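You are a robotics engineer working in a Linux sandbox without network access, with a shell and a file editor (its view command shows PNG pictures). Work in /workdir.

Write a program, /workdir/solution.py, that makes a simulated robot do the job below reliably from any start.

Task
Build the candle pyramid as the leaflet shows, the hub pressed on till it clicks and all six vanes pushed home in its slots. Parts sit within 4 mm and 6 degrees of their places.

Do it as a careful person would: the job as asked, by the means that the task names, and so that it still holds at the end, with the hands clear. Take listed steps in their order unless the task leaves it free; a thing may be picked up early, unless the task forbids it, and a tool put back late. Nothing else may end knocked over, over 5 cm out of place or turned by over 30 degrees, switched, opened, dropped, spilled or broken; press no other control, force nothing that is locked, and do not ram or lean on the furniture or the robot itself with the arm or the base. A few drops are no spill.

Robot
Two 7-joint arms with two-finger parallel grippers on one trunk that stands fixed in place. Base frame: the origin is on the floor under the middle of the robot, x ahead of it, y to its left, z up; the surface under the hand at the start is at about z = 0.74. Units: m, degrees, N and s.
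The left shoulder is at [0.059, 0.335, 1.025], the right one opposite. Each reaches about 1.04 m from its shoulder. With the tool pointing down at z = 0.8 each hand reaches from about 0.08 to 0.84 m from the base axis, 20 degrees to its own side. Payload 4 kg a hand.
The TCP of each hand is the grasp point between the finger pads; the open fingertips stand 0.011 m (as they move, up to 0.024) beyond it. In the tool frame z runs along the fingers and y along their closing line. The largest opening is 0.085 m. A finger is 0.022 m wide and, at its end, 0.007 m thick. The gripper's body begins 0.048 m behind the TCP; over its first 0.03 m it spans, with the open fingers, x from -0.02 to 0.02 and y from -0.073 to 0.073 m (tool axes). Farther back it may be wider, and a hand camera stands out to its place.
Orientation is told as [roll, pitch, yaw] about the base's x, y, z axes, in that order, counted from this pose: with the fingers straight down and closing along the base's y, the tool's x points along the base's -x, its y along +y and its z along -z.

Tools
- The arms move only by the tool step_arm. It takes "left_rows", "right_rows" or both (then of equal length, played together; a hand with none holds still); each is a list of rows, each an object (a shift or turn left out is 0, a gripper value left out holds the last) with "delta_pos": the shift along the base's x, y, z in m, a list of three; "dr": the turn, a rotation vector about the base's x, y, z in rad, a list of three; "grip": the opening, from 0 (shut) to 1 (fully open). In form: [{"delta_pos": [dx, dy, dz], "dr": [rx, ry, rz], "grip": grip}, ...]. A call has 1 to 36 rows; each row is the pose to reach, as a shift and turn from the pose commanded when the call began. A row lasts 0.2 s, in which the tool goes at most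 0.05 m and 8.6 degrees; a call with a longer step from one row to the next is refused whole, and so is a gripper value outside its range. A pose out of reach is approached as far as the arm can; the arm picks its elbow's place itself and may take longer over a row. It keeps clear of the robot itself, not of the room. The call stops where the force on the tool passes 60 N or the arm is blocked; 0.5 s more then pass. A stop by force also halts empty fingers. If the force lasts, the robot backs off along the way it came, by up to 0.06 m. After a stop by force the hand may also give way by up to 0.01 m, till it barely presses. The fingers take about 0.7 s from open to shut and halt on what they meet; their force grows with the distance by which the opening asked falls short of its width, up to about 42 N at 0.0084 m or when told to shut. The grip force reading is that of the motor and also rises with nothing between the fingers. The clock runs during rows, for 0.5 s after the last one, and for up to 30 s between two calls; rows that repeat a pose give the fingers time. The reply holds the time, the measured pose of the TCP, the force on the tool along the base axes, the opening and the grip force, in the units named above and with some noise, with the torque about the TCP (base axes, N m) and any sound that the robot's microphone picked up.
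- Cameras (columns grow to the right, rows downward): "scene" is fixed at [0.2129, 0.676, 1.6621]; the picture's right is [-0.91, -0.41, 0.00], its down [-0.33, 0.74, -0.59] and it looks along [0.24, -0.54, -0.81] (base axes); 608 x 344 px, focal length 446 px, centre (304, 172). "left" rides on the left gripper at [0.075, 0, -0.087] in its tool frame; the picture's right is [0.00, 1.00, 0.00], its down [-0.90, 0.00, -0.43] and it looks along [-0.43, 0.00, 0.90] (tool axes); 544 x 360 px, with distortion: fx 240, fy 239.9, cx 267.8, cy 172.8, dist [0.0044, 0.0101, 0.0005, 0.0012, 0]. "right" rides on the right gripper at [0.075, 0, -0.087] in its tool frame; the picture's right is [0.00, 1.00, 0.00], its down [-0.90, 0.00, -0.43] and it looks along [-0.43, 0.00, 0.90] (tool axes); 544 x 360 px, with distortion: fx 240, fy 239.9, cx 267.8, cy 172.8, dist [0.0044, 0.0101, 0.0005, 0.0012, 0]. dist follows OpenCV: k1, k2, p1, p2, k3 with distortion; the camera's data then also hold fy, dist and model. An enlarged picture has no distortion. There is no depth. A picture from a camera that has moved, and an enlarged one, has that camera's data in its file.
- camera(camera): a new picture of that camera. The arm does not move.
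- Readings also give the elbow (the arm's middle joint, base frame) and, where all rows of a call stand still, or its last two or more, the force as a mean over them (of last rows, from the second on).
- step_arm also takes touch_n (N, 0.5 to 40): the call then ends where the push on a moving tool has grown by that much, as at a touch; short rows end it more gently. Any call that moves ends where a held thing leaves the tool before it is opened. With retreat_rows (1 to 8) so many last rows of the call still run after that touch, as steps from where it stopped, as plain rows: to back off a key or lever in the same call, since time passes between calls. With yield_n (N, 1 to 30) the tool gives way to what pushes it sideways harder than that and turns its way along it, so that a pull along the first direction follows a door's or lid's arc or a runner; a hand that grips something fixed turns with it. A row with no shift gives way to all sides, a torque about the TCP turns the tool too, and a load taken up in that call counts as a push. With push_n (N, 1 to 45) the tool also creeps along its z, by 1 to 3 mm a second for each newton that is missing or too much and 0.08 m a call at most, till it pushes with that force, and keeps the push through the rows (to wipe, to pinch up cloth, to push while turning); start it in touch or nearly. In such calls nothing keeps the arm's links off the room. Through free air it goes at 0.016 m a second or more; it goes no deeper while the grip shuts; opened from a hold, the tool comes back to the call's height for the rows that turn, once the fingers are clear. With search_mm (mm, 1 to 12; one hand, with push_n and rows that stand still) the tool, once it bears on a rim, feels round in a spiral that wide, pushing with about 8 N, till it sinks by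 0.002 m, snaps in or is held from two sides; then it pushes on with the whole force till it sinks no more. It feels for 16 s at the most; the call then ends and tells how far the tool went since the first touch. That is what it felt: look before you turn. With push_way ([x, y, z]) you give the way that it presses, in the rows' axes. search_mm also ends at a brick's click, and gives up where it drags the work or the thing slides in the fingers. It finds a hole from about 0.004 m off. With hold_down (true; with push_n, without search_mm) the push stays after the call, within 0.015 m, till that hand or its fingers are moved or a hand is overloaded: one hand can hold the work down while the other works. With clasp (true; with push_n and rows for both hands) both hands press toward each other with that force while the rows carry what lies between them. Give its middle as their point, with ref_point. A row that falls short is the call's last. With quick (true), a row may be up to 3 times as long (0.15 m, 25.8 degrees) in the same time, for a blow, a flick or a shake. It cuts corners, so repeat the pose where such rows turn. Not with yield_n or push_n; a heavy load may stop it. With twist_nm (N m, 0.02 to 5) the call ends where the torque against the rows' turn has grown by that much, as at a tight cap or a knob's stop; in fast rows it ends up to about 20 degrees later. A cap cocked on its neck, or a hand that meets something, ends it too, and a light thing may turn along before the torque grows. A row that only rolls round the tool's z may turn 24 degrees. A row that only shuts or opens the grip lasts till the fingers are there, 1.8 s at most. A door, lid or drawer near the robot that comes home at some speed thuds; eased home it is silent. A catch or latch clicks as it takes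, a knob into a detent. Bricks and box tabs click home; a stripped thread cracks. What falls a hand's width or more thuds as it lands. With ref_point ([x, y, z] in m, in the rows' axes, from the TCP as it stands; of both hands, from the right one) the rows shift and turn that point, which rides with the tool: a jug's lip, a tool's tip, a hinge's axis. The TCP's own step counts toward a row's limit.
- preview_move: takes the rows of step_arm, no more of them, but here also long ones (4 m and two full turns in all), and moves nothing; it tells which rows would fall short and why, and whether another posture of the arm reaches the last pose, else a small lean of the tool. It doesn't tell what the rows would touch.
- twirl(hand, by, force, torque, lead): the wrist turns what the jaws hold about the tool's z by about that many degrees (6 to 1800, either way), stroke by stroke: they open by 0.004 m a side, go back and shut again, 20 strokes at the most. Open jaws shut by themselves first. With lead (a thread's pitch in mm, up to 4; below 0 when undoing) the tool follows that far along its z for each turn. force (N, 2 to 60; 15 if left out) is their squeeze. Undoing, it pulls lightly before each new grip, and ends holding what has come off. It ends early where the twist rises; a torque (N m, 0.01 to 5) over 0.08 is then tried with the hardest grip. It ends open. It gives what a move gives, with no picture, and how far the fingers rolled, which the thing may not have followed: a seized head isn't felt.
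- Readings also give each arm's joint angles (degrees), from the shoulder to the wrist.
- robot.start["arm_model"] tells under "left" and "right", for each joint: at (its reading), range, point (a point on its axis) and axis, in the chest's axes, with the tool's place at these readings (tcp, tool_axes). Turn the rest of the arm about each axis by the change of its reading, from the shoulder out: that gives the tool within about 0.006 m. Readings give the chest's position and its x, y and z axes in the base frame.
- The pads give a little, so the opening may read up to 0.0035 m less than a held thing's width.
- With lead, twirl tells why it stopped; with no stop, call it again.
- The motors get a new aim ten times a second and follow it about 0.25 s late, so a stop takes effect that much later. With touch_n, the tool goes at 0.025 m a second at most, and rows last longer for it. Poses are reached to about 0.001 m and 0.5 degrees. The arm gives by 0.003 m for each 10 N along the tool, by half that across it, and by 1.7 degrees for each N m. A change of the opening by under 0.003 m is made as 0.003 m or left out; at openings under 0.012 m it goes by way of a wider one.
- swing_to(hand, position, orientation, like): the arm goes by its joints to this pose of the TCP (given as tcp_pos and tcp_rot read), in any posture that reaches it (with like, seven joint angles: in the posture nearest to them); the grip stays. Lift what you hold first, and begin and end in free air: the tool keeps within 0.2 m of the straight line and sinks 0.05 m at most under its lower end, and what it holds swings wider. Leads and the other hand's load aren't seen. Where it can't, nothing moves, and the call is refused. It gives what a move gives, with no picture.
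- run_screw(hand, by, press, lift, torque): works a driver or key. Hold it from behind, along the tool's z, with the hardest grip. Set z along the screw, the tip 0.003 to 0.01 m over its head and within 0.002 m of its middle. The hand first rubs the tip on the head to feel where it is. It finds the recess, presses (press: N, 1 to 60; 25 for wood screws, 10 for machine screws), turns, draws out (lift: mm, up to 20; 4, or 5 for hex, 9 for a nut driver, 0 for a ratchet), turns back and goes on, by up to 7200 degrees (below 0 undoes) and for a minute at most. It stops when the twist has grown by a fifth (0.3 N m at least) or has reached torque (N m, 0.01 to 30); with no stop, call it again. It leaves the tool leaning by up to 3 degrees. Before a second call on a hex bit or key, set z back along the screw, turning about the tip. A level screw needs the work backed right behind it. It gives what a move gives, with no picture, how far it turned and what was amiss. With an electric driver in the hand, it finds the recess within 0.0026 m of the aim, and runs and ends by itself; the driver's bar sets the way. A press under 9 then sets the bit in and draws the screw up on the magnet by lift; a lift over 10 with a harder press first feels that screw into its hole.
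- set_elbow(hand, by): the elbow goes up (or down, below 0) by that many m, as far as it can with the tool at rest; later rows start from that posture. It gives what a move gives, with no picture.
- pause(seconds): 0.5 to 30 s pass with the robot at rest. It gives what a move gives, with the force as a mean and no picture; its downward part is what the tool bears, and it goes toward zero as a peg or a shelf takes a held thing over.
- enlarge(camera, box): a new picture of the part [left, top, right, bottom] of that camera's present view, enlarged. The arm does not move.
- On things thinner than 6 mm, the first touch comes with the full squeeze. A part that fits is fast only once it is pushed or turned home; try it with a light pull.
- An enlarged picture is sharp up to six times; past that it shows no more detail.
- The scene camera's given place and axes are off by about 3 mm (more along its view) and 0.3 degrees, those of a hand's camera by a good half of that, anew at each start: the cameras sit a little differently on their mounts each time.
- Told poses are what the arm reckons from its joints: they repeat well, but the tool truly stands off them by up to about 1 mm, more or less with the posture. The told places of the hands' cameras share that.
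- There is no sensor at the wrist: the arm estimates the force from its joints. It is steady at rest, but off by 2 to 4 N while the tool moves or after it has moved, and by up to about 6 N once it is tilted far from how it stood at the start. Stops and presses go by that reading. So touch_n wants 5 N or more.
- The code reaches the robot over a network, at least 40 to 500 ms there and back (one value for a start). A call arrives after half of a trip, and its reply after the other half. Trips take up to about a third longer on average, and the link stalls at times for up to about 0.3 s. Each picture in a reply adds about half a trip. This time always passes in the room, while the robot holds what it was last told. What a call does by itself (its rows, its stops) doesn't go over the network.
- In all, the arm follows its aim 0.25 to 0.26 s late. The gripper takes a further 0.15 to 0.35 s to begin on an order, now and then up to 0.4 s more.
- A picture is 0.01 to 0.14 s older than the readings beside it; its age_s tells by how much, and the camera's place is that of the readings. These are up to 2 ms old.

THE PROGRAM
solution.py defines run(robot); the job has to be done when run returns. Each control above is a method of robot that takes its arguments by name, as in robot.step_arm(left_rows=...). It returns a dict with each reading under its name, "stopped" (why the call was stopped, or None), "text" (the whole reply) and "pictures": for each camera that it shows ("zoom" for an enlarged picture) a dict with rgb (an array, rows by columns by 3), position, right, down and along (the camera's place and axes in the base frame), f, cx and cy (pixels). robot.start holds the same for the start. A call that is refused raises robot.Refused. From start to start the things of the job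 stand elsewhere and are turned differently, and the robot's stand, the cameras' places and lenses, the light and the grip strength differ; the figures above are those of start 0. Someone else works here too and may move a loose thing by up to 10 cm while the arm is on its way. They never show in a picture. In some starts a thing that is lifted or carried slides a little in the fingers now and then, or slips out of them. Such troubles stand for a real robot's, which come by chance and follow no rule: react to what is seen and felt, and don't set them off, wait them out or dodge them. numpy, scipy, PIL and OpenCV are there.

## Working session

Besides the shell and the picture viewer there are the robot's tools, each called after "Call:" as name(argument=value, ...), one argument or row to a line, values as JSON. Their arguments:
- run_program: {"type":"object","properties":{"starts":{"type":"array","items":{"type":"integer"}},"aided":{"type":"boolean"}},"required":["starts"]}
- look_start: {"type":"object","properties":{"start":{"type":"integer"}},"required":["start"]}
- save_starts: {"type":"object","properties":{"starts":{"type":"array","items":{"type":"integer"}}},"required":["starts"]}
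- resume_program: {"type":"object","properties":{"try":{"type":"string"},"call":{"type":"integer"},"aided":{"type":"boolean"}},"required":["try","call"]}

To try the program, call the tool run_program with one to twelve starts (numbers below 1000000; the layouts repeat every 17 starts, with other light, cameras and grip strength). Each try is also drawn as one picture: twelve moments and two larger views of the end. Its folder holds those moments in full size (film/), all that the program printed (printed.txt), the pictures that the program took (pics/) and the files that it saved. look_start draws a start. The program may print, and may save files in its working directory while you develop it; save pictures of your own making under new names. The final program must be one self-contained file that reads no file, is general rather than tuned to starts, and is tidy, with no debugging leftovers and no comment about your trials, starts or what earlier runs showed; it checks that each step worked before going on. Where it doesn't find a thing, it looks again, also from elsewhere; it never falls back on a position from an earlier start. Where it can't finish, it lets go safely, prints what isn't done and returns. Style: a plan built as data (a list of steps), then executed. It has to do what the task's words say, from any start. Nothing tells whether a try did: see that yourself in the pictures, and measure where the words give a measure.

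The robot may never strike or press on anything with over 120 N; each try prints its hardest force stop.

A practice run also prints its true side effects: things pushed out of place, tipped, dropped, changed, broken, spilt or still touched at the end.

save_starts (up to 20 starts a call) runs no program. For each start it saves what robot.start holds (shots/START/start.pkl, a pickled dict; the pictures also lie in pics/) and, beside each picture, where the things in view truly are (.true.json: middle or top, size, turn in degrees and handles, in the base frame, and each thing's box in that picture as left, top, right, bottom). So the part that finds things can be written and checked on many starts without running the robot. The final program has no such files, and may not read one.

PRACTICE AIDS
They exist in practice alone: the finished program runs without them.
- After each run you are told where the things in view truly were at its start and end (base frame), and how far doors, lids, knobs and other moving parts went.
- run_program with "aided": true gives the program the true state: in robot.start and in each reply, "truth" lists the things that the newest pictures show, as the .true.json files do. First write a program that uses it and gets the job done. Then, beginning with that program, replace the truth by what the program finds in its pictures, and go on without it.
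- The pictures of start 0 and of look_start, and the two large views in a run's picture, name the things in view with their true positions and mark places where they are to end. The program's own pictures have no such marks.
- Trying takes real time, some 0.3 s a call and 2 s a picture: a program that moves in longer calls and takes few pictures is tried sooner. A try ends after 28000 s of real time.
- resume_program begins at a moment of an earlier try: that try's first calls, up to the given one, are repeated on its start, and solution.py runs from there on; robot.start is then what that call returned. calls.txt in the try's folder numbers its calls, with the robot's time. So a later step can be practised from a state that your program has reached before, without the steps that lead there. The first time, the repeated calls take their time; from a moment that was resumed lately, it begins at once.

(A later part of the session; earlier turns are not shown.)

View /workdir/runs/049_start131/film.png

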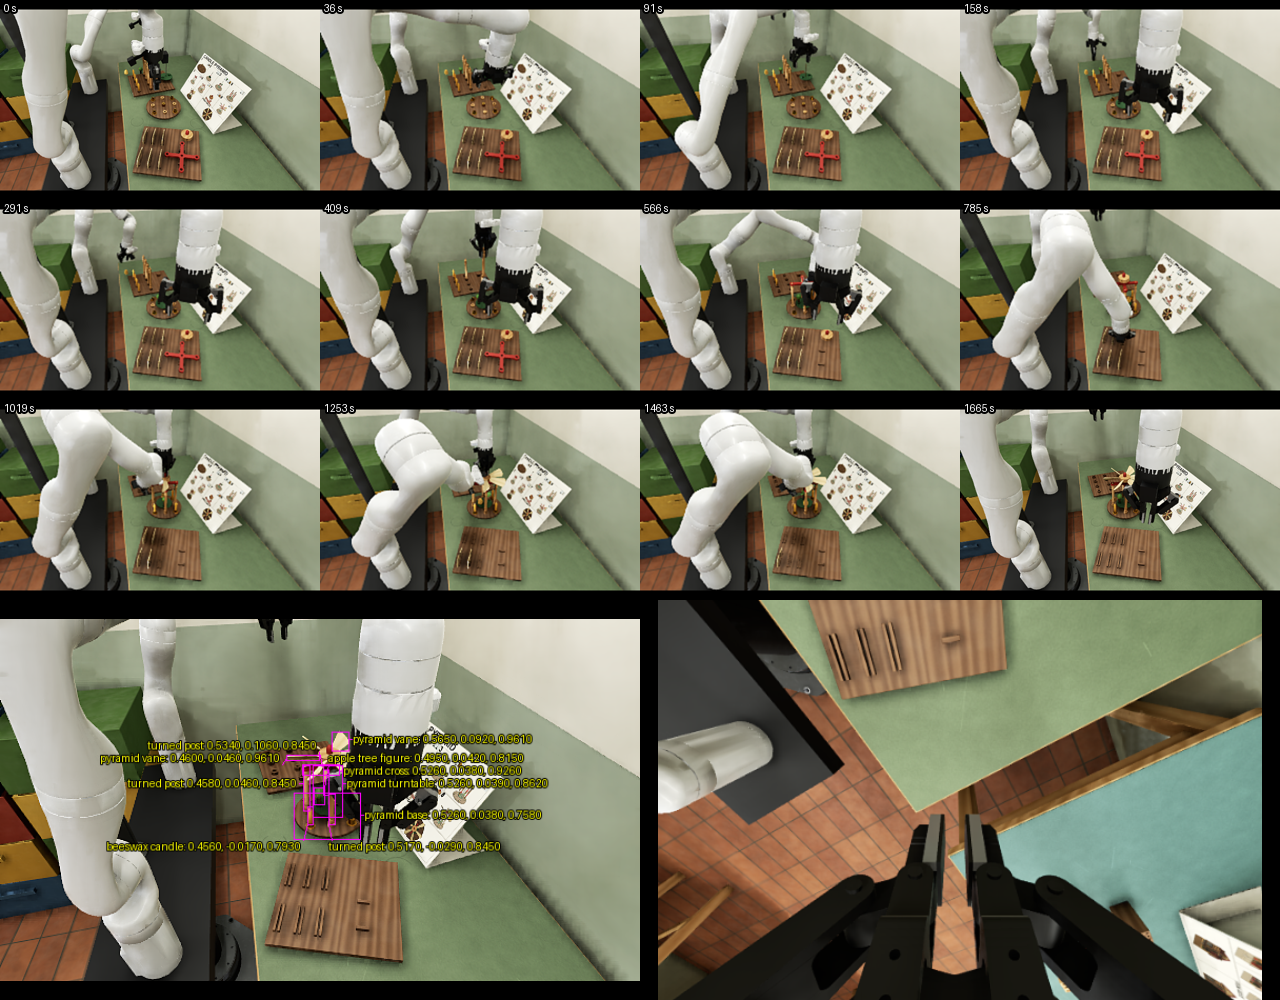

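```bash
cd /workdir && ls && wc -l src/*.py && cat src/s8_job.py
```

```text
__pycache__
build.py
dev
mont.py
pics
runs
shots
solution.py
src
start0
   291 src/s1_geometry.py
   129 src/s2_shapes.py
   228 src/s3_fit.py
   245 src/s4_search.py
   258 src/s5_arms.py
   323 src/s6_cell.py
   382 src/s7_plan.py
   713 src/s8_job.py
  2569 total


# ---------------------------------------------------------------- building

PATIENCE = 12
# Shut fingers that stand no wider than this hold nothing.
EMPTY = 1.2 * MM
# The push down on the hub that keeps the base from sliding off under it while a vane is pushed in.
BEARING_DOWN = 18
# A vane that firm pushes move no farther counts as home if it is measured this near to it.
HOME = 1.4 * MM
# How far to the side of a slot's measured middle the tang is tried, one after the other.
PROBES = np.array([0, 1.1, -1.1, 2.1, -2.1, 0.5, -0.5]) * MM


def shifted_about(pose, *distances):
    return [moved(pose, [x, y, 0]) for distance in distances for x, y in ring(distance, int(distance / MM))]


def flat_between(pads, pose):
    """The pose of a vane that is pinched by its faces, to which it may have flipped over as the fingers shut on its edges."""
    normal, heart = pads[:3, 1] * np.copysign(1, pads[:3, 1] @ pose[:3, 2]), (inverse(pose) @ pads)[0, 3]
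    middle = pose @ shift(heart)
    aside = (pads - middle)[:3, 3] @ normal
    if angle(normal, pose[:3, 2]) < 8 and abs(aside) < 0.004:
        return pose
    return moved(aligned(middle, normal), aside * normal) @ shift(-heart)


class Handler(Planner):
    """Picks parts up, carries them and lets them go."""

    def holder(self):
        return next((arm for arm in self.arms if arm.held), None)

    @staticmethod
    def grasp_of(arm):
        return Grasp(inverse(arm.grip), arm.width)

    def onward(self, arm, step):
        """The way by which the arm can build in the part that it holds, if any. A vane has to be held by the faces of its wide end."""
        if step.kind == "vane" and (arm.width > GRASPS["vane"][0].width or inverse(arm.grip)[0, 3] < 0.065):
            return None
        return self.way_to_seat(arm, step, self.grasp_of(arm), *self.choices(step, arm.held), arm.pose, arm.joints)

    def fetch(self, step):
        """Picks up a part for the step, a stray one first, and returns the arm that holds it."""
        parts = [thing for thing in self.things if thing.kind == step.kind and not thing.built]
        for part in parts:
            if not part.sure:
                self.inspect(part)
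        strays, kept = [part for part in parts if not part.host], [part for part in parts if part.host]
        for group in [[stray] for stray in strays] + [kept] * bool(kept):
            if any(self.pick_up(planner, step, group) for planner in (self.direct_plans, self.relay_plans, self.shift_plans)):
                return self.holder()
            if group != kept and (self.failures < 6 or self.failures % 2):
                self.drag(group[0])
        if strays:
            self.clear_round(strays[0])
        (strays or kept)[0].sure = False
        raise Trouble(f"no grasp of the {step.kind} is free")

    def pick_up(self, planner, step, parts):
        """Lifts one of the parts by the best of a planner's ways, and tells whether there was one."""
        plans = [plan for arm in self.arms for plan in itertools.islice(planner(arm, step, parts), 2)]
        if plans:
            _, arm, part, grasp = min(plans, key=lambda plan: plan[0])
            self.park(self.other(arm))
            self.grasp(arm, part, grasp)
            self.lift(arm)
        return bool(plans)

    def lift(self, arm):
        """Lifts the held part. One that slides till it hangs by its thin end is put back for a better grasp."""
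        part, tool, opening = arm.held, arm.pose, arm.opening
        part.origin = part.pose
        self.slide(arm, moved(tool, UP * LIFT), stride=0.008)
        self.check_hold(arm)
        if arm.opening < opening - 0.004 and not self.failures:
            self.slide(arm, tool, stride=0.005, touch_n=6)
            part.pose, part.sure = part.origin, False
            self.let_go(arm)
            raise Trouble(f"the {part.kind} has slid in the fingers")

    def drag(self, part):
        """Draws a part that no grasp can get at into the open, if there is a way, and has the step begun anew then."""
        plans = [plan for arm in self.arms for plan in itertools.islice(self.drag_plans(arm, part), 3)]
        if plans:
            _, arm, tool, by, gone = min(plans, key=lambda plan: plan[0])
            self.park(self.other(arm))
            self.shut_empty(arm)
            self.travel(arm, backed(tool, APPROACH))
            self.slide(arm, backed(tool, 0.01))
            self.slide(arm, moved(tool, -UP * 0.003), stride=0.003, touch_n=6)
            shares = np.linspace(0, 1, 4 + int(length(by) / 0.008))
            self.step({arm: [moved(arm.pose, by * share) for share in shares]}, push_n=7, push_way=[0, 0, -1])
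            part.pose, part.sure = moved(part.pose, gone), False
            self.slide(arm, moved(arm.pose, UP * LIFT), stride=0.006)
            raise Trouble(f"the {part.kind} has to be grasped anew")

    def clear_round(self, part):
        """Takes the nearest part of a tray that may be in the way of a stray one aside, and has the step begun anew then."""
        apart = {thing: length((thing.middle() - part.middle())[:2]) for thing in self.things if thing.host and not thing.built}
        for thing in sorted(apart, key=apart.get):
            if apart[thing] < 0.07 + part.shape.reach and self.pick_up(self.shift_plans, None, [thing]):
                self.set_down(self.holder())
                raise Trouble(f"the {part.kind} has to be grasped anew")

    def grasp(self, arm, part, grasp):
        self.set_fingers(arm, grasp.width + grasp.room)
        self.travel(arm, backed(part.pose @ grasp.pose, APPROACH))
        loose = freedom([2.5, 2.5, 1], [2, 2, 2], shift(*part.middle()))
        part.sure = self.measure(part, [self.look(arm, part.corners())], loose, 0.007)
        if not part.sure:
            (part.host or part).sure = False
            raise Trouble(f"the {part.kind} is not where it was")
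        tool = part.pose @ grasp.pose
        self.slide(arm, backed(tool, 0.6 * APPROACH))
        if self.slide(arm, tool, touch_n=10) and length(arm.pose[:3, 3] - tool[:3, 3]) > 0.003:
            part.sure = False
            arm.blocked.append(tool)
            self.slide(arm, backed(tool, APPROACH))
            raise Trouble(f"something is in the way of the fingers at the {part.kind}")
        if grasp.sink:
            self.slide(arm, moved(tool, -UP * grasp.sink))
        self.set_fingers(arm, 0)
        if not max(grasp.width - 0.009, EMPTY) < arm.opening < grasp.width + 0.006:
            part.sure = False
            self.let_go(arm)
            raise Trouble(f"the fingers missed the {part.kind}")
        arm.held, arm.grip, arm.width, arm.setbacks, part.host = part, inverse(grasp.pose), grasp.width, 0, None

    @staticmethod
    def check_hold(arm):
        if arm.opening < EMPTY:
            raise Trouble(f"the {arm.held.kind} is not in the fingers")

    def shut_empty(self, arm):
        """Shuts the fingers in free air. If they catch something, they open again."""
        self.set_fingers(arm, 0)
        if arm.opening > EMPTY:
            self.set_fingers(arm, arm.opening + ROOM_TO_LET_GO)
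            raise Trouble("something is between the fingers")

    def let_go(self, arm):
        """Opens the fingers a little and draws them back."""
        arm.held = None
        self.set_fingers(arm, arm.opening + ROOM_TO_LET_GO)
        self.slide(arm, backed(arm.pose, APPROACH))

    def find_in_hand(self, arm, views):
        """Measures how the held part sits in the fingers, in which it may have slid or swung."""
        part, pads = arm.held, backed(arm.pose, -0.012)
        if part.kind == "vane" and arm.opening < 2 * GRASPS["vane"][0].width:
            self.relocate(part, flat_between(pads, part.pose))
        sight = unit(part.middle() - views[0].camera[:3, 3])
        slips = [moved(part.pose, pads[:3, 1] * aside * MM) for aside in (-1.5, 1.5, -3, 3)]
        slips += [moved(part.pose, sight * far * MM) for far in (-4, 4, -8, 8) if len(views) > 1]
        down = unit(pads[:3, 1] * pads[2, 1] - UP)
        slides = [0 * down] + [way * far * MM for way in [pads[:3, 2]] + [down] * (angle(down, pads[:3, 2]) > 20) for far in (8, 17, 26)]
        slips += [moved(pads @ turn("y", swing) @ inverse(pads) @ part.pose, by)
                  for swing, by in itertools.product(sorted(range(-45, 46, 9), key=abs), slides)]
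        firm = freedom([1, 0.4, 1], [0.7, 0.6, 1], pads) if part.kind in ("post", "candle") else None
        if not self.measure(part, views, freedom([2.5, 0.5, 2.5], [1.5, 4, 2], pads), 0.007, slips, firm):
            raise Trouble(f"the {part.kind} is not seen in the fingers")

    def second_look(self, arm, views):
        """Adds the other hand's picture of the held part to the views."""
        views = self.peer(self.other(arm), arm.held, 0.04, views)
        self.park(self.other(arm))
        return views

    def hand_over(self, giver, step):
        """Passes the held part to the other hand and returns that arm, or else lays it down for a new grasp."""
        part, taker = giver.held, self.other(giver)
        self.park(taker)
        self.find_in_hand(giver, [self.look(giver, part.corners())])
        meeting = self.meeting(giver, step, part, self.grasp_of(giver), giver.pose, giver.joints)
        if not meeting:
            self.set_down(giver)
            raise Trouble(f"the {part.kind} has to be grasped anew")
        self.play(giver, meeting[1])
        self.check_hold(giver)
        views = [self.look(giver, part.corners())]
        self.find_in_hand(giver, self.second_look(giver, views) if self.failures else views)
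        self.grasp(taker, part, meeting[0])
        self.let_go(giver)
        self.park(giver)
        return taker

    def go_to_seat(self, arm, step, seats, things):
        """Carries the held part in front of the best of the seats, and returns that."""
        way = self.way_to_seat(arm, step, self.grasp_of(arm), seats, things, arm.pose, arm.joints, ahead=False)
        if not way:
            if step.host == "hub" and self.failures:
                arm.blocked.extend(self.seat_pose(step, np.array(seats)) @ inverse(arm.grip))
            raise Trouble(f"there is no free way for the {step.kind}")
        self.play(arm, way[1])
        self.check_hold(arm)
        return way[0]

    def bring(self, arm, step, seats, things, sight):
        """Goes in front of a seat and sights it, anew if the part turns out to have slid, and returns the seat."""
        for again in range(4):
            seat, grip = self.go_to_seat(arm, step, seats, things), arm.grip
            sight(seat, again)
            by, rotation = between(grip, arm.grip)
            if length(by) < 0.0045 and length(rotation) < 0.07:
                return seat
        raise Trouble(f"the {step.kind} keeps sliding in the fingers")

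    def set_down(self, arm):
        """Lays the held part on a free place of the table from which it can be taken up again."""
        part, step, things = arm.held, Step(arm.held.kind, None, [], 0.005), self.without(arm.held)
        best, places = -1, None
        for option in self.spare_places(arm):
            way = best < 2 and self.way_to_seat(arm, step, self.grasp_of(arm), option, things, arm.pose, arm.joints, ahead=False)
            if way and (prospects := self.prospects(part, way[0])) > best:
                best, places = prospects, option
        note("place", part.kind, best, places and show(places[0]))
        if not places:
            raise Trouble(f"there is no free place for the {part.kind}")
        place = self.go_to_seat(arm, step, places, things)
        self.slide(arm, place @ inverse(arm.grip), stride=0.005, touch_n=6)
        part.sure = False
        self.let_go(arm)


class Stacker(Handler):
    """Builds in the parts that go in from above."""

    @staticmethod
    def play_of(host):
        if host.kind == "base":
            return freedom([2, 2, 0.5], [0.1, 0.1, 1], host.pose)
        return freedom([1, 1, 0.5], [2, 2, 5], host.pose)

    def true_up(self, turntable):
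        """Measures how the turntable is turned and how it leans."""
        views, start = self.look_round(turntable, 0.005), aligned(turntable.pose, UP)
        match = fit_turned("turntable", start, views, lambda pose: self.play_of(turntable), self.without(turntable), 0.006)
        if match.quality < SEEN:
            self.first("base").sure = False
            raise Trouble("the turntable is not where it was")
        self.relocate(turntable, match.pose)
        cross = self.first("cross")
        if cross.built:
            self.measure(cross, views, freedom([1, 1, 1], [0.5, 0.5, 1], cross.pose))

    def sight(self, arm, host, seat, twice):
        """Measures the held part and what takes it in one picture, and in one of the other hand's where that helps."""
        part, base = arm.held, self.first("base")
        around = carry(host.pose @ seat, [(x, y, 0.01) for x, y in ring(0.08 if part.kind in ("turntable", "cross") else 0.05, 8)])
        corners = part.corners()
        views = [self.look(arm, np.r_[corners[corners[:, 2] < corners[:, 2].min() + 0.1], around])]
        if twice or abs(unit(views[0].camera[:3, 3] - part.middle()) @ part.pose[:3, 2]) > 0.9:
            views = self.second_look(arm, views)
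        self.find_in_hand(arm, views)
        if part.kind == "hub":
            cross = self.first("cross")
            match = fit(cross.shape, cross.pose, views, freedom([2, 2, 0.5], [0.3, 0.3, 1], cross.pose), self.without(cross))
            base.sure = match.quality >= SEEN
            self.relocate(base, moved(base.pose, base.sure * (match.pose - cross.pose)[:3, 3]))
        else:
            base.sure = self.measure(host, views, self.play_of(host), 0.005, shifted_about(host.pose, 0.007))
        if not base.sure:
            raise Trouble(f"the {host.kind} is not where it was")

    def thread(self, arm, tool):
        """Slips the cross over the tip of the shaft and leads it down to the posts."""
        turntable, cross = self.first("turntable"), arm.held
        self.measure(turntable, [self.look(arm, turntable.corners())], self.play_of(turntable))
        tip = carry(turntable.pose, UP * SHAFT_TOP * MM)
        over = moved(tool, tip - carry(tool @ arm.grip, cross.shape.middle) + UP * CROSS_TOP * MM / 2)
        self.slide(arm, moved(over, UP * 0.004))
        return not (self.slide(arm, moved(over, -UP * 0.008), stride=0.003, touch_n=6)
                    or self.slide(arm, moved(tool, UP * 0.016), stride=0.005, touch_n=8))

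    def lower(self, arm, step, seat, feel):
        """Lowers the held part into its seat, and tells whether it got there.

        If told to feel, it feels round for the seat, and is content with a part that has entered and can sink by itself.
< truncated lines 304-454 >
...f.turn_rotor_to(hub.pose @ turn("z", heading(best.pose[:3, 0]) - heading((hub.pose @ seat)[:3, 0])))
        self.relocate(vane, best.pose)
        note("vane rel", (inverse(hub.pose @ seat) @ vane.pose)[:3, 3] / MM, np.degrees(between(np.eye(4), inverse(hub.pose @ seat) @ vane.pose)[1]), "%.2f" % best.quality, "yaw %.1f" % heading(hub.pose[:3, 0]))
        return (inverse(hub.pose @ seat) @ vane.pose)[0, 3]

    def strayed(self, holder):
        """How far to the side the hand on the hub is from where it took hold."""
        return (holder.pose - self.anchor)[:3, 3] * [1, 1, 0]

    def bear_down(self, holder, force):
        """Has the hand on the hub press down that hard."""
        for _ in range(3):
            missing = np.clip(force - (holder.force[2] - self.unladen), -20, 20)
            if abs(missing) > 5:
                self.step({holder: [moved(holder.pose, -UP * missing * 0.45 * MM * share) for share in (0.25, 0.5, 0.75, 1)]})

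    def press(self, arm, goal, way, limit):
        """Drives a hand toward the goal till it pushes that hard, while the other one keeps the hub in its place.

        Both arms give under the push, so they are steered against that, and are then let back together.
        The pushing hand yields to a force from the side. Returns the push that was reached.
        """
        holder, calm = self.other(arm), arm.force
        rest, given = holder.pose, {hand: np.zeros(6) for hand in self.arms}
        for _ in range(30):
            target, strayed = moved(goal, (holder.pose - rest)[:3, 3]), self.strayed(holder)
            left, push = (target - arm.pose)[:3, 3] @ way, (calm - arm.force) @ way
            note("press", "%.1f mm %.1f N" % (left / MM, push), "side %.1f" % length(np.cross(calm - arm.force, way)), "hub", strayed / MM, "down %.0f" % (holder.force[2] - self.unladen))
            if left < 0.001 or push > limit:
                break
            side, stride = arm.force - calm + push * way, min(left, 0.003)
            back = strayed * (length(strayed) > 0.0007) + way * stride / 2 * (push > 5)
            aims = {arm: moved(target, unit(side) * 0.0005 * max(length(side) - 2.5, 0) - way * (left - stride)),
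                    holder: moved(rest, (holder.pose - rest)[:3, 3] - back) if length(back) else holder.pose}
            if self.step({hand: [aim] * 2 for hand, aim in aims.items()})["stopped"]:
                given = {hand: np.zeros(6) for hand in self.arms}
                break
            for hand, aim in aims.items():
                given[hand] += np.concatenate(between(hand.pose, aim))
        if push > 4 or length(self.strayed(holder)) > 0.003:
            back = np.r_[self.strayed(holder), 0, 0, 0]
            self.step({hand: [moved(hand.pose, *np.split(-(given[hand] + back) * share, 2)) for share in np.linspace(0.2, 1, 5)]
                       for hand in self.arms})
        note("eased", arm.force - calm, holder.force, (holder.pose - self.anchor)[:3, 3] / MM)
        self.bear_down(holder, BEARING_DOWN)
        return push

    def find_slot(self, arm, step, seat):
        """Feels for the slot with the held vane under a light push, and returns how far from home it is then."""
        vane, out = arm.held, self.way_out(step, seat)
        try:
            for aside in self.aside + PROBES:
                front = seat @ shift(step.depth + 0.0025, 0, aside)
                for _ in range(3):
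                    if length((vane.pose - self.seat_pose(step, front))[:3, 3]) > 0.0008:
                        self.steer(arm, self.seat_pose(step, front) @ inverse(arm.grip))
                        self.find_in_hand(arm, self.sight_hub(vane))
                note("TRY", aside / MM, (inverse(self.seat_pose(step, seat)) @ vane.pose)[:3, 3] / MM)
                for force in (10, 19):
                    self.press(arm, self.seat_pose(step, front) @ shift(-0.011) @ inverse(arm.grip), -out, force)
                    self.check_hold(arm)
                    left = self.standing_out(vane, seat)
                    if left < step.depth - 0.005:
                        self.aside = (self.aside + (inverse(self.seat_pose(step, seat)) @ vane.pose)[2, 3]) / 2 + 0.1 * MM
                        return left
                    if left > step.depth - 0.002:
                        break
            raise Trouble("the vane does not go into its slot")
        except Trouble:
            self.slide(arm, moved(arm.pose, out * 0.025))
            raise

    def push_home(self, arm, step, vane, slot):
        """Pushes a vane by its end with the shut fingers till it is measured to be home."""
        left = self.standing_out(vane, slot)
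        self.shut_empty(arm)
        for attempt, force in enumerate(step.pushes):
            route = self.route(arm, *vane.pose @ shift(0.008) @ [*np.roll(PUSHERS[:3], -attempt, axis=0), *PUSHERS[3:]])
            if not route:
                break
            self.play(arm, route)
            push = self.press(arm, moved(arm.pose, -vane.pose[:3, 0] * (left + 0.022)), -vane.pose[:3, 0], force)
            self.slide(arm, moved(arm.pose, vane.pose[:3, 0] * 0.02))
            before, left = left, self.standing_out(vane, slot)
            if push > 22 and (left < 0.0005 or (attempt and before - 0.0004 < left < HOME)):
                break
        vane.pose, vane.sure = self.seat_pose(step, slot), left < HOME
        if vane.sure:
            self.second_tries = []

    @contextlib.contextmanager
    def hub_held(self, holder, step, slots, station):
        """Has a hand turn the nearest of the slots to the station's heading and hold the hub, and gives that slot."""
        hub = self.first("hub")
        self.take_knob(holder, self.on_knob(holder, [station + 90])[1])
        turns = [(wrapped(station - heading(self.way_out(step, slot))), slot) for slot in slots]
        degrees, slot = min(turns, key=lambda option: abs(option[0]))
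        self.turn_rotor(holder, degrees)
        self.set_fingers(holder, 0)
        self.unladen = holder.force[2]
        try:
            self.bear_down(holder, BEARING_DOWN)
            self.anchor = holder.pose
            self.gauge_hub([self.look(holder, hub.corners())], freedom([1.5, 1.5, 0.5], [0.5, 0.5, 3], hub.pose))
            yield slot
        finally:
            self.bear_down(holder, 0)
            self.let_go(holder)

    def slot_in(self, arm, step):
        """One hand holds the hub, while the other pushes its vane in as far as the grip bears, and then home."""
        vane, way = arm.held, self.onward(arm, step)
        if not way:
            raise Trouble("there is no free way for the vane")
        if arm.sign * arm.pose[1, 3] < 0:
            self.park(arm)
        station = heading(self.way_out(step, way[0]))
        with self.hub_held(self.other(arm), step, self.free_seats(step), station) as slot:
            seat = self.bring(arm, step, [slot @ own for own in SYMMETRIES["vane"]], self.without(vane),
                              lambda *_: self.find_in_hand(arm, self.sight_hub(vane)))
            arm.grip = arm.grip @ inverse(seat) @ slot
            vane.pose = arm.pose @ arm.grip
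            left, out = self.find_slot(arm, step, slot), self.way_out(step, slot)
            self.press(arm, moved(arm.pose, -out * (left + 0.004)), -out, 29)
            arm.held, vane.host, vane.built, vane.sure, vane.pose = None, self.first("hub"), True, False, self.seat_pose(step, slot)
            self.second_tries = [(arm, step, vane, slot, station + off) for off in (-12, 12, 0)]
            self.set_fingers(arm, arm.width + ROOM_TO_LET_GO)
            self.slide(arm, moved(arm.pose, out * (VANE_LENGTH * MM + 0.048 - (arm.pose - vane.pose)[:3, 3] @ out)))
            self.push_home(arm, step, vane, slot)

    def push_again(self, arm, step, vane, slot, station):
        """Takes up a vane that is in its slot, but was not seen to get home."""
        self.take_stock()
        self.park(arm)
        self.shut_empty(arm)
        with self.hub_held(self.other(arm), step, [slot], station):
            self.look_from(arm, vane.pose @ shift(0.04) @ PUSHERS)
            self.push_home(arm, step, vane, slot)

    def line_up(self):
        """Turns the finished rotor till the figures stand in line with two posts, as the leaflet shows them."""
        holds = {arm: self.on_knob(arm, range(0, 360, 30)) for arm in self.arms}
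        arm = min(holds, key=lambda arm: holds[arm][0])
        self.park(self.other(arm))
        self.park(arm)
        self.take_knob(arm, holds[arm][1])
        self.turn_rotor(arm, wrapped(heading(self.first("base").pose[:3, 0]) - heading(self.first("turntable").pose[:3, 0]), 90))
        self.let_go(arm)
        self.gauge_rotor(arm)

    def look_over(self, kinds):
        """Checks from all round that the parts of these kinds still sit where they were built in."""
        fence, views = Thing("fence", self.first("base").pose, Shape([Lathe("wood", [(0, 125), (250, 145)])])), []
        for arm in self.arms:
            self.park(arm)
        self.things.append(fence)
        try:
            for arm in self.arms:
                views = self.peer(arm, fence, 0, self.peer(arm, fence, 0, views))
                self.park(arm)
        finally:
            self.things.remove(fence)
        self.measure(self.first("turntable"), views, self.play_of(self.first("turntable")))
        for part in [thing for thing in self.things if thing.kind in kinds and thing.built and views]:
            if self.is_gone(part, views) and self.is_gone(part, self.look_round(part, 0.02)):
                self.things.remove(part)
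                raise Trouble(f"a {part.kind} has left its seat")

    def is_gone(self, part, views):
        """Whether the views show the place of a built part without it, however its carrier has turned."""
        axis, maps = part.host.pose, [evidence(view, self.room, [part.shape.solids[0].colour], ())[0] for view in views]
        for yaw in sorted(range(-20, 21, 4), key=abs) if part.host.kind != "base" else (0,):
            found = has_its_colour(part.shape, axis @ turn("z", yaw) @ inverse(axis) @ part.pose, views, maps, self.without(part))
            note("audit", part.kind, yaw, sum(found), len(found))
            if len(found) < 20 or np.mean(found) > 0.35:
                return False
        return True

    # ---- the whole job

    def to_do(self):
        """The steps of the plan that are not done."""
        built = collections.Counter(thing.kind for thing in self.things if thing.built)
        return [step for k, step in enumerate(PLAN) if [other.kind for other in PLAN[:k]].count(step.kind) >= built[step.kind]]

    def is_open(self, step):
        """Whether the hands can still get at the step's seats."""
        return not any(step.kind in later.closes_in and later.kind not in [left.kind for left in self.to_do()] for later in PLAN)

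    def stage(self):
        return self.surveyed, len(self.to_do())

    def take_stock(self):
        """Looks for the base or a tray that may have been moved, and for the parts that have gone astray."""
        missing = collections.Counter(step.kind for step in PLAN) - collections.Counter(thing.kind for thing in self.things)
        doubtful = [thing for thing in self.things if thing.kind in FURNITURE and not thing.sure]
        views = self.overview() if missing or doubtful else []
        for thing in doubtful:
            self.locate(thing, views)
        for kind in missing.elements():
            self.spot(kind, views)

    def give_up_on(self, part):
        """A part that slipped out close to where it was picked up is looked for there first; else it is struck from the model."""
        if part.origin is not None and length((part.pose - part.origin)[:3, 3]) < 0.06:
            part.pose, part.sure, part.origin = part.origin, False, None
        else:
            self.things.remove(part)

    def recover(self, wanted):
        """Takes note of a lost part and takes both hands out of the way.

        A held part is laid down unless it is of the wanted kind, and also if its grasp keeps giving trouble.
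        """
        for arm in self.arms:
            if arm.held:
                self.set_fingers(arm, 0)
                if arm.opening < EMPTY or self.other(arm).held:
                    part, arm.held = arm.held, None
                    if self.other(arm).held is not part:
                        self.give_up_on(part)
        for arm in sorted(self.arms, key=lambda arm: bool(arm.held)):
            arm.setbacks += 1
            if arm.held and (arm.held.kind != wanted or arm.setbacks > 3):
                self.set_down(arm)
            elif not arm.held and arm.opening < WIDEST - 0.02:
                self.set_fingers(arm, arm.opening + ROOM_TO_LET_GO)
            self.park(arm)

    def carry_out(self, step):
        self.take_stock()
        if step.host == "turntable":
            self.true_up(self.first("turntable"))
        if step.closes_in and not self.holder():
            self.look_over(step.closes_in)
        arm = self.holder() or self.fetch(step)
        if not self.onward(arm, step):
            arm = self.hand_over(arm, step)
        (self.slot_in if step.host == "hub" else self.build_in)(arm, step)

    def work(self):
        """Works through the plan till it is done, or till one step has failed too often."""
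        failures, trouble = collections.Counter(), None
        while failures[self.stage()] < PATIENCE:
            steps, stage = list(filter(self.is_open, self.to_do())), self.stage()
            self.failures = failures[stage]
            try:
                if trouble:
                    self.recover(steps[0].kind if steps else None)
                trouble = None
                if not self.surveyed:
                    self.survey()
                elif self.second_tries:
                    self.push_again(*self.second_tries.pop())
                elif steps:
                    self.carry_out(steps[0])
                else:
                    self.take_stock()
                    self.line_up()
                    self.look_over(("tree", "skep", "candle", "vane"))
                    return
            except Trouble as latest:
                trouble = latest
                failures[stage] += 1
        print(f"Given up: {trouble}.")

    def finish(self):
        """Leaves the hands empty and clear."""
        for _ in range(3):
            with contextlib.suppress(Trouble):
                return self.recover(None)


def run(robot):
    builder = Builder(robot)
    builder.work()
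    builder.finish()
    left = collections.Counter(step.kind for step in builder.to_do())
    flaws = builder.flaws + ["a vane's last millimetres" for thing in builder.things if thing.built and not thing.sure]
    if left or flaws:
        print("Not done:", ", ".join([f"{count} x {kind}" for kind, count in left.items()] + flaws))
```

```bash
cd /workdir && cat build.py && cat dev/fake.py && cat dev/fin2.py && cat dev/fin.py
```

```text
"""build.py [final] [resume=PATH] [stop=KIND] [extra=FILE]"""
import sys,glob,os
a=dict(x.split('=') if '=' in x else (x,1) for x in sys.argv[1:])
s=''.join(open(f).read() for f in sorted(glob.glob('/workdir/src/s*.py')))
if 'final' in a: s=''.join(l for l in s.splitlines(True) if not l.strip().startswith('note('))
else:
    s+=f"\nRESUME={','.join(map(os.path.abspath,a['resume'].split(','))) if 'resume' in a else None!r}\nSTOP_AT={a.get('stop')!r}\nSKIP=True\n"+open('/workdir/dev/wrap.py').read()
    if 'extra' in a: s+=open(a['extra']).read()
compile(s,'solution.py','exec'); open('/workdir/solution.py','w').write(s); print(len(s.splitlines()),'lines')
"""offline planner test (vision is stubbed): fake.py SEED.. (random layouts; s<SEED> adds strays) or STATE.pkl"""
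import sys,glob,os,pickle
os.environ['OMP_NUM_THREADS']=os.environ['OPENBLAS_NUM_THREADS']='1'
src=''.join(open(f).read() for f in sorted(glob.glob('/workdir/src/s*.py')))+"\nRESUME=None\nSTOP_AT=None\nSKIP=True\n"+open('/workdir/dev/wrap.py').read()
exec(compile(src,'/tmp/fake_src.py','exec')); open('/tmp/fake_src.py','w').write(src)
class Fake:
    class Refused(Exception): pass
    def __init__(s,st):
        s.start=st['start']; s.r=dict(st['reading']); s.arms={h:Arm(s.start,h) for h in('left','right')}; s.t=0; s.b=None
        for a in s.arms.values(): a.read(s.r)
    def reply(s,stop=None):
        for h,a in s.arms.items():
            s.r[h+'_tcp_pos']=a.pose[:3,3].round(4).tolist(); s.r[h+'_tcp_rot']=Rotation.from_matrix((a.pose@FINGERS_DOWN)[:3,:3]).as_euler('xyz',degrees=True).round(2).tolist()
            s.r[h+'_joint angles']=np.degrees(a.joints).tolist(); s.r[h+'_gripper_width']=a.opening
        return dict(s.r,stopped=stop,text='',time=s.t,heard='snap')
    def step_arm(s,touch_n=None,**k):
        stop=None
        for h,a in s.arms.items():
            rows=k.get(h+'_rows')
            if not rows: continue
            assert len(rows)<=36,len(rows)
            P=[moved(a.pose,np.array(r.get('delta_pos',[0,0,0.])),r.get('dr',[0,0,0])) for r in rows]
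            for p,q in zip([a.pose]+P,P):
                by,ro=between(p,q); assert length(by)<=0.05 and length(ro)<=np.radians(8.6),(by,ro)
            s.t+=0.2*len(rows)+0.7
            if 'grip' in rows[0]:
                g=rows[0]['grip']; m=s.b.arms[h=='right']; a.opening=g*WIDEST if g else m.width if m.held else s.b.closing
            fine=[x for p,q in zip([a.pose]+P,P) for x in (blend(p,q,.5),q)]
            a.limits=a.limits+[-.06,.06]; f=a.follow(a.joints,fine); a.limits=a.limits-[-.06,.06]
            if f is None: stop='cannot follow'; note('TROUBLE (fake) cannot follow',h,'in',' < '.join(x.name for x in traceback.extract_stack()[-5::-1])[:70])
            else:
                a.joints,a.pose=f[0],P[-1]
                o=s.arms['left' if h=='right' else 'right']
                if len(k)==1 or touch_n:
                    g=between_bodies(placed(np.array(fine),hand_spheres(a.opening)),o.body()).min()
                    if g<0.001: note('TROUBLE (fake) hands %.0f mm'%(g*1000),'in',' < '.join(x.name for x in traceback.extract_stack()[-5::-1])[:70])
        return s.reply(stop)
    def swing_to(s,hand,position,orientation,like):
        a=s.arms[hand]; a.joints=np.radians(like); a.pose=a.posture(a.joints)[0]; s.t+=2; return s.reply()
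def blend(p,q,t): by,ro=between(p,q); return moved(p,by*t,ro*t)
class V: n=0
def fake_look(self,arm,points=None):
    v=V(); v.camera=arm.pose@arm.mount; _S['views']+=1; return v
Cell.look=fake_look
def fit(shape,pose,*a,**k): return Match(pose,0.9,200,np.eye(6))
def fit_turned(kind,pose,*a,**k): return Match(pose,0.9,200,np.eye(6))
def identify(kind,guesses,*a,**k): return Match(guesses[0],0.9,200,np.eye(6))
def search(*a,**k): return []
Cell.locate=lambda self,thing,views: setattr(thing,'sure',True)
Builder.bear_down=lambda *a: None
_g=Builder.grasp
def _grasp2(self,arm,part,grasp):
    self.closing=grasp.width; r=_g(self,arm,part,grasp); self.closing=0.018; return r
Builder.grasp=_grasp2
_se=Builder.shut_empty
def _shut2(self,arm):
    self.closing=0.0; _se(self,arm); self.closing=0.018
Builder.shut_empty=_shut2
def lying(kind,rng,box,things):
    for _ in range(300):
        pose=turn('y',rng.choice(RESTS[kind]))@turn('z',rng.uniform(0,360))
        pose=turn('z',rng.uniform(0,360))@(turn('x',rng.choice([0,180])) if kind=='vane' else pose)
        pose=standing(moved(pose,np.r_[rng.uniform(*box),1]-carry(pose,SHAPES[kind].middle)),SHAPES[kind],TABLE+0.0005)
        sph=load_spheres(SHAPES[kind],pose); sph[:,2]+=0.002
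        if gaps(sph[None],things)[0]>0.0002: return pose
def layout(seed,strays,real=False):
    rng=np.random.default_rng(seed); U=rng.uniform
    if real: T=[Thing(k,p) for kk in FURNITURE for k,p,h in pickle.load(open(f'/workdir/dev/lay/lay{seed%100}.pkl','rb')) if k==kk]
    while not real:
        T=[Thing('leaflet',upright(U(.65,.75),U(-.13,.09),TABLE,U(-8,8))),Thing('post tray',upright(U(.38,.52),U(.22,.38),TABLE,U(-105,-78))),
           Thing('vane tray',upright(U(.45,.6),U(-.45,-.27),TABLE,U(-115,-70))),Thing('base',upright(U(.36,.56),U(-.12,.07),TABLE,U(0,360)))]
        def sp(t): s=load_spheres(t.shape,t.pose); s[:,2]=s[:,2].clip(TABLE+0.009); return s
        ok=all(cdist(sp(a)[:,:2],sp(b)[:,:2]).min()>0.02 for a,b in itertools.combinations(T,2)) and all(sp(t)[:,0].min()>0.22 for t in T)
        if ok: break
    for tray in T[1:3]: T+=[Thing(k,tray.pose@p,host=tray) for k,p in KEPT[tray.kind]]
    for k,box in (('turntable',([.4,.3],[.7,.55])),('tree',([.25,0],[.7,.55])),('skep',([.25,0],[.7,.55])),('hub',([.25,-.3],[.62,.05]))):
        while True:
            p=lying(k,rng,box,T)
            if k!='turntable' or p[2,2]>0.7: break
        T.append(Thing(k,p))
    for k in strays:
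        t=next(t for t in T if t.kind==k); T.remove(t); T.append(Thing(k,lying(k,rng,([.25,-.5],[.7,.5]),T)))
    return T
def trial(name):
    base=sorted(glob.glob('/workdir/runs/020_start2/state_*.pkl'),key=lambda f:int(f.split('_')[-1][:-4]))[0]
    st=pickle.load(open(os.path.join('/workdir',name) if name.endswith('pkl') else base,'rb'))
    d='/workdir/runs/fake_start'+''.join(c for c in name if c.isalnum())[-7:]; os.makedirs(d,exist_ok=True); os.chdir(d)
    for f in glob.glob('*'): os.remove(f)
    _S.update(start=st['start'],last=st['reading'],calls=0,views=0); f=Fake(st); b=Builder(f); f.b=b; b.closing=0.018; _restore(b,st); t0=time.time()
    if not name.endswith('pkl'):
        seed=int(name.lstrip('sL')); b.things=layout(seed,[['post','candle','vane','cross'][seed%4]] if name[0]=='s' else [],'L' in name)
        for t in b.things: t.sure=t.kind not in ('hub','turntable','tree','skep')
    try: b.work(); b.finish()
    except Exception: return name+' CRASH '+traceback.format_exc()[-500:]
    L=open('log.txt').read().splitlines(); step=''; tr=collections.Counter()
    for l in L:
        if '= STEP' in l: step=l.split()[-1]
        if 'TROUBLE' in l: tr[step+': '+l.split('TROUBLE ')[1].replace(' | in',':')[:75]]+=1
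    return f'{name[-22:]} {"FAIL" if b.to_do() or any(t.built and not t.sure for t in b.things) else "ok"} sim {f.t:.0f}s cpu {time.time()-t0:.0f}s grasps {sum("GRASP" in l for l in L)}'+''.join(f'\n    {n}x {k}' for k,n in tr.items())
if __name__=='__main__':
    import multiprocessing as mp
    with mp.Pool(2,maxtasksperchild=1) as pool:
        for r in pool.imap(trial,sys.argv[1:]): print(r,flush=True)
from fin import *
print({k:[s.colour for s in SHAPES[k].solids] for k in('tree','skep','candle','post','vane')})
def two(name):
    B,y,h,W,room=load_fin(name); out=[name[4:]]; M={}
    for turned in (0,90,-90):
        T=model(B,y+turned,h)
        for t in T:
            if t.kind not in('tree','skep') and (turned or t.kind not in('candle','post','vane')): continue
            c=t.shape.solids[0].colour
            if c not in M: M[c]=[evidence(v,room,[c],())[0] for v in W]
            O=[o for o in T if o is not t]; ax=t.host.pose
            poses=[ax@turn('z',w)@inverse(ax)@t.pose for w in (range(-20,21,4) if t.kind in('tree','skep') else (0,))]
            F=[has_its_colour(t.shape,p,W,M[c],O) for p in poses]
            s='%s%s %.2f'%(t.kind[0],'*'*bool(turned),max(np.mean(f) for f in F))
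            if t.kind in('tree','skep'): s+='/%d'%min(map(len,F))+' e%.2f'%max(fit(t.shape,p,W,freedom([2]*3,[2]*3,p),O,.007).quality for p in poses[1::2])
            out.append(s)
    print(' '.join(out),flush=True)
with Pool(2) as p: p.map(two,sys.argv[1:])
"""fin.py RUN..: rebuilds the finished pyramid and the last four views of final builds -> /tmp/fin_RUN.pkl"""
from ov import *
from multiprocessing import Pool
P={s.kind:s for s in PLAN}
def model(base,ttyaw,hub):
    B=Thing('base',base); tt=Thing('turntable',upright(*(base@P['turntable'].seats[0])[:3,3],ttyaw),host=B)
    T=[B,tt]+[Thing(k,base@s,host=B) for k in('post','candle','cross') for s in P[k].seats]+[Thing(k,tt.pose@s,host=tt) for k,s in zip(('tree','skep'),FIGURE_SEATS)]
    if hub is not None:
        H=Thing('hub',hub,host=tt); T+=[H]+[Thing('vane',hub@s,host=H) for s in P['vane'].seats]
    for t in T[1:]: t.built=True
    return T
def views(name,ks_sides,E):
    Z=zooms('/workdir/runs/'+name); out=[]
    for k,side in ks_sides:
        j=json.load(open(Z[k][:-3]+'json')); j['rgb']=np.array(Image.open(Z[k]).convert('RGB')); v=pview(j,.03 if k>100 else .085); v.side=side; v.n=k; v.camera=v.told@E.get(side,np.eye(4)); out.append(v)
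    return out
def one(name):
    ks=sorted(zooms('/workdir/runs/'+name)); sides=['left']*4+['right']*4
    S=views(name,zip(ks[:8],sides),{}); room=Room(S); C=views(name,zip(ks[8:16],sides),{})
    g=search('base',S,room,[]); b=max((fit(SHAPES['base'],p,S,freedom([4,4,.5],[.1,.1,2],p),[],.012) for p in g[:6]),key=lambda m:m.quality).pose
    B,E=mounting_errors(b,{'left':C[:4],'right':C[4:]})
    last=list(zip(ks[-4:],sides[2:6])); W=views(name,last,E)
    def tr(p): T=model(p,0,None); return fit(SHAPES['base'],p,W,freedom([4,4,.5],[.1,.1,2],p),T[1:],.01)
    m=max((tr(p) for p in [B]+shifted_about(B,.008,.016)),key=lambda m:m.quality); B=m.pose
    h=upright(*(B@P['turntable'].seats[0]@P['hub'].seats[0])[:3,3],0); h=max((fit(SHAPES['hub'],p,W,freedom([3,3,.5],[1,1,1],h),[],.007) for p in [h]+shifted_about(h,.005)),key=lambda m:m.quality).pose
    v=max((fit(SHAPES['vane'],p,W,freedom([.7]*3,[1,2.2,2.2],p),[],.007) for p in (h@turn('z',y)@P['vane'].seats[0] for y in range(0,60,5))),key=lambda m:m.quality)
    h=h@turn('z',heading(v.pose[:3,0])-heading(h[:3,0]))
    def tq(y): T=model(B,y,h); t=[t for t in T if t.kind=='tree'][0]; f=fit(t.shape,t.pose,W,freedom([2]*3,[2]*3,t.pose),[o for o in T if o is not t],.007); return f.quality,heading((f.pose-B)[:3,3])
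    q,y=max(tq(heading(B[:3,0])+k*90) for k in range(4))
    print(name,'base q %.2f'%m.quality,B[:2,3],'vane q %.2f tree q %.2f off %.1f'%(v.quality,q,wrapped(y-heading(B[:3,0]),90)),flush=True)
    pickle.dump((B,y,h,E,last,room.__dict__),open('/tmp/fin_%s.pkl'%name,'wb'))
def load_fin(name):
    B,y,h,E,last,r=pickle.load(open('/tmp/fin_%s.pkl'%name,'rb')); room=Room.__new__(Room); room.__dict__=r
    return B,y,h,views(name,last,E),room
if __name__=='__main__':
    with Pool(2) as p: p.map(one,sys.argv[1:])
```

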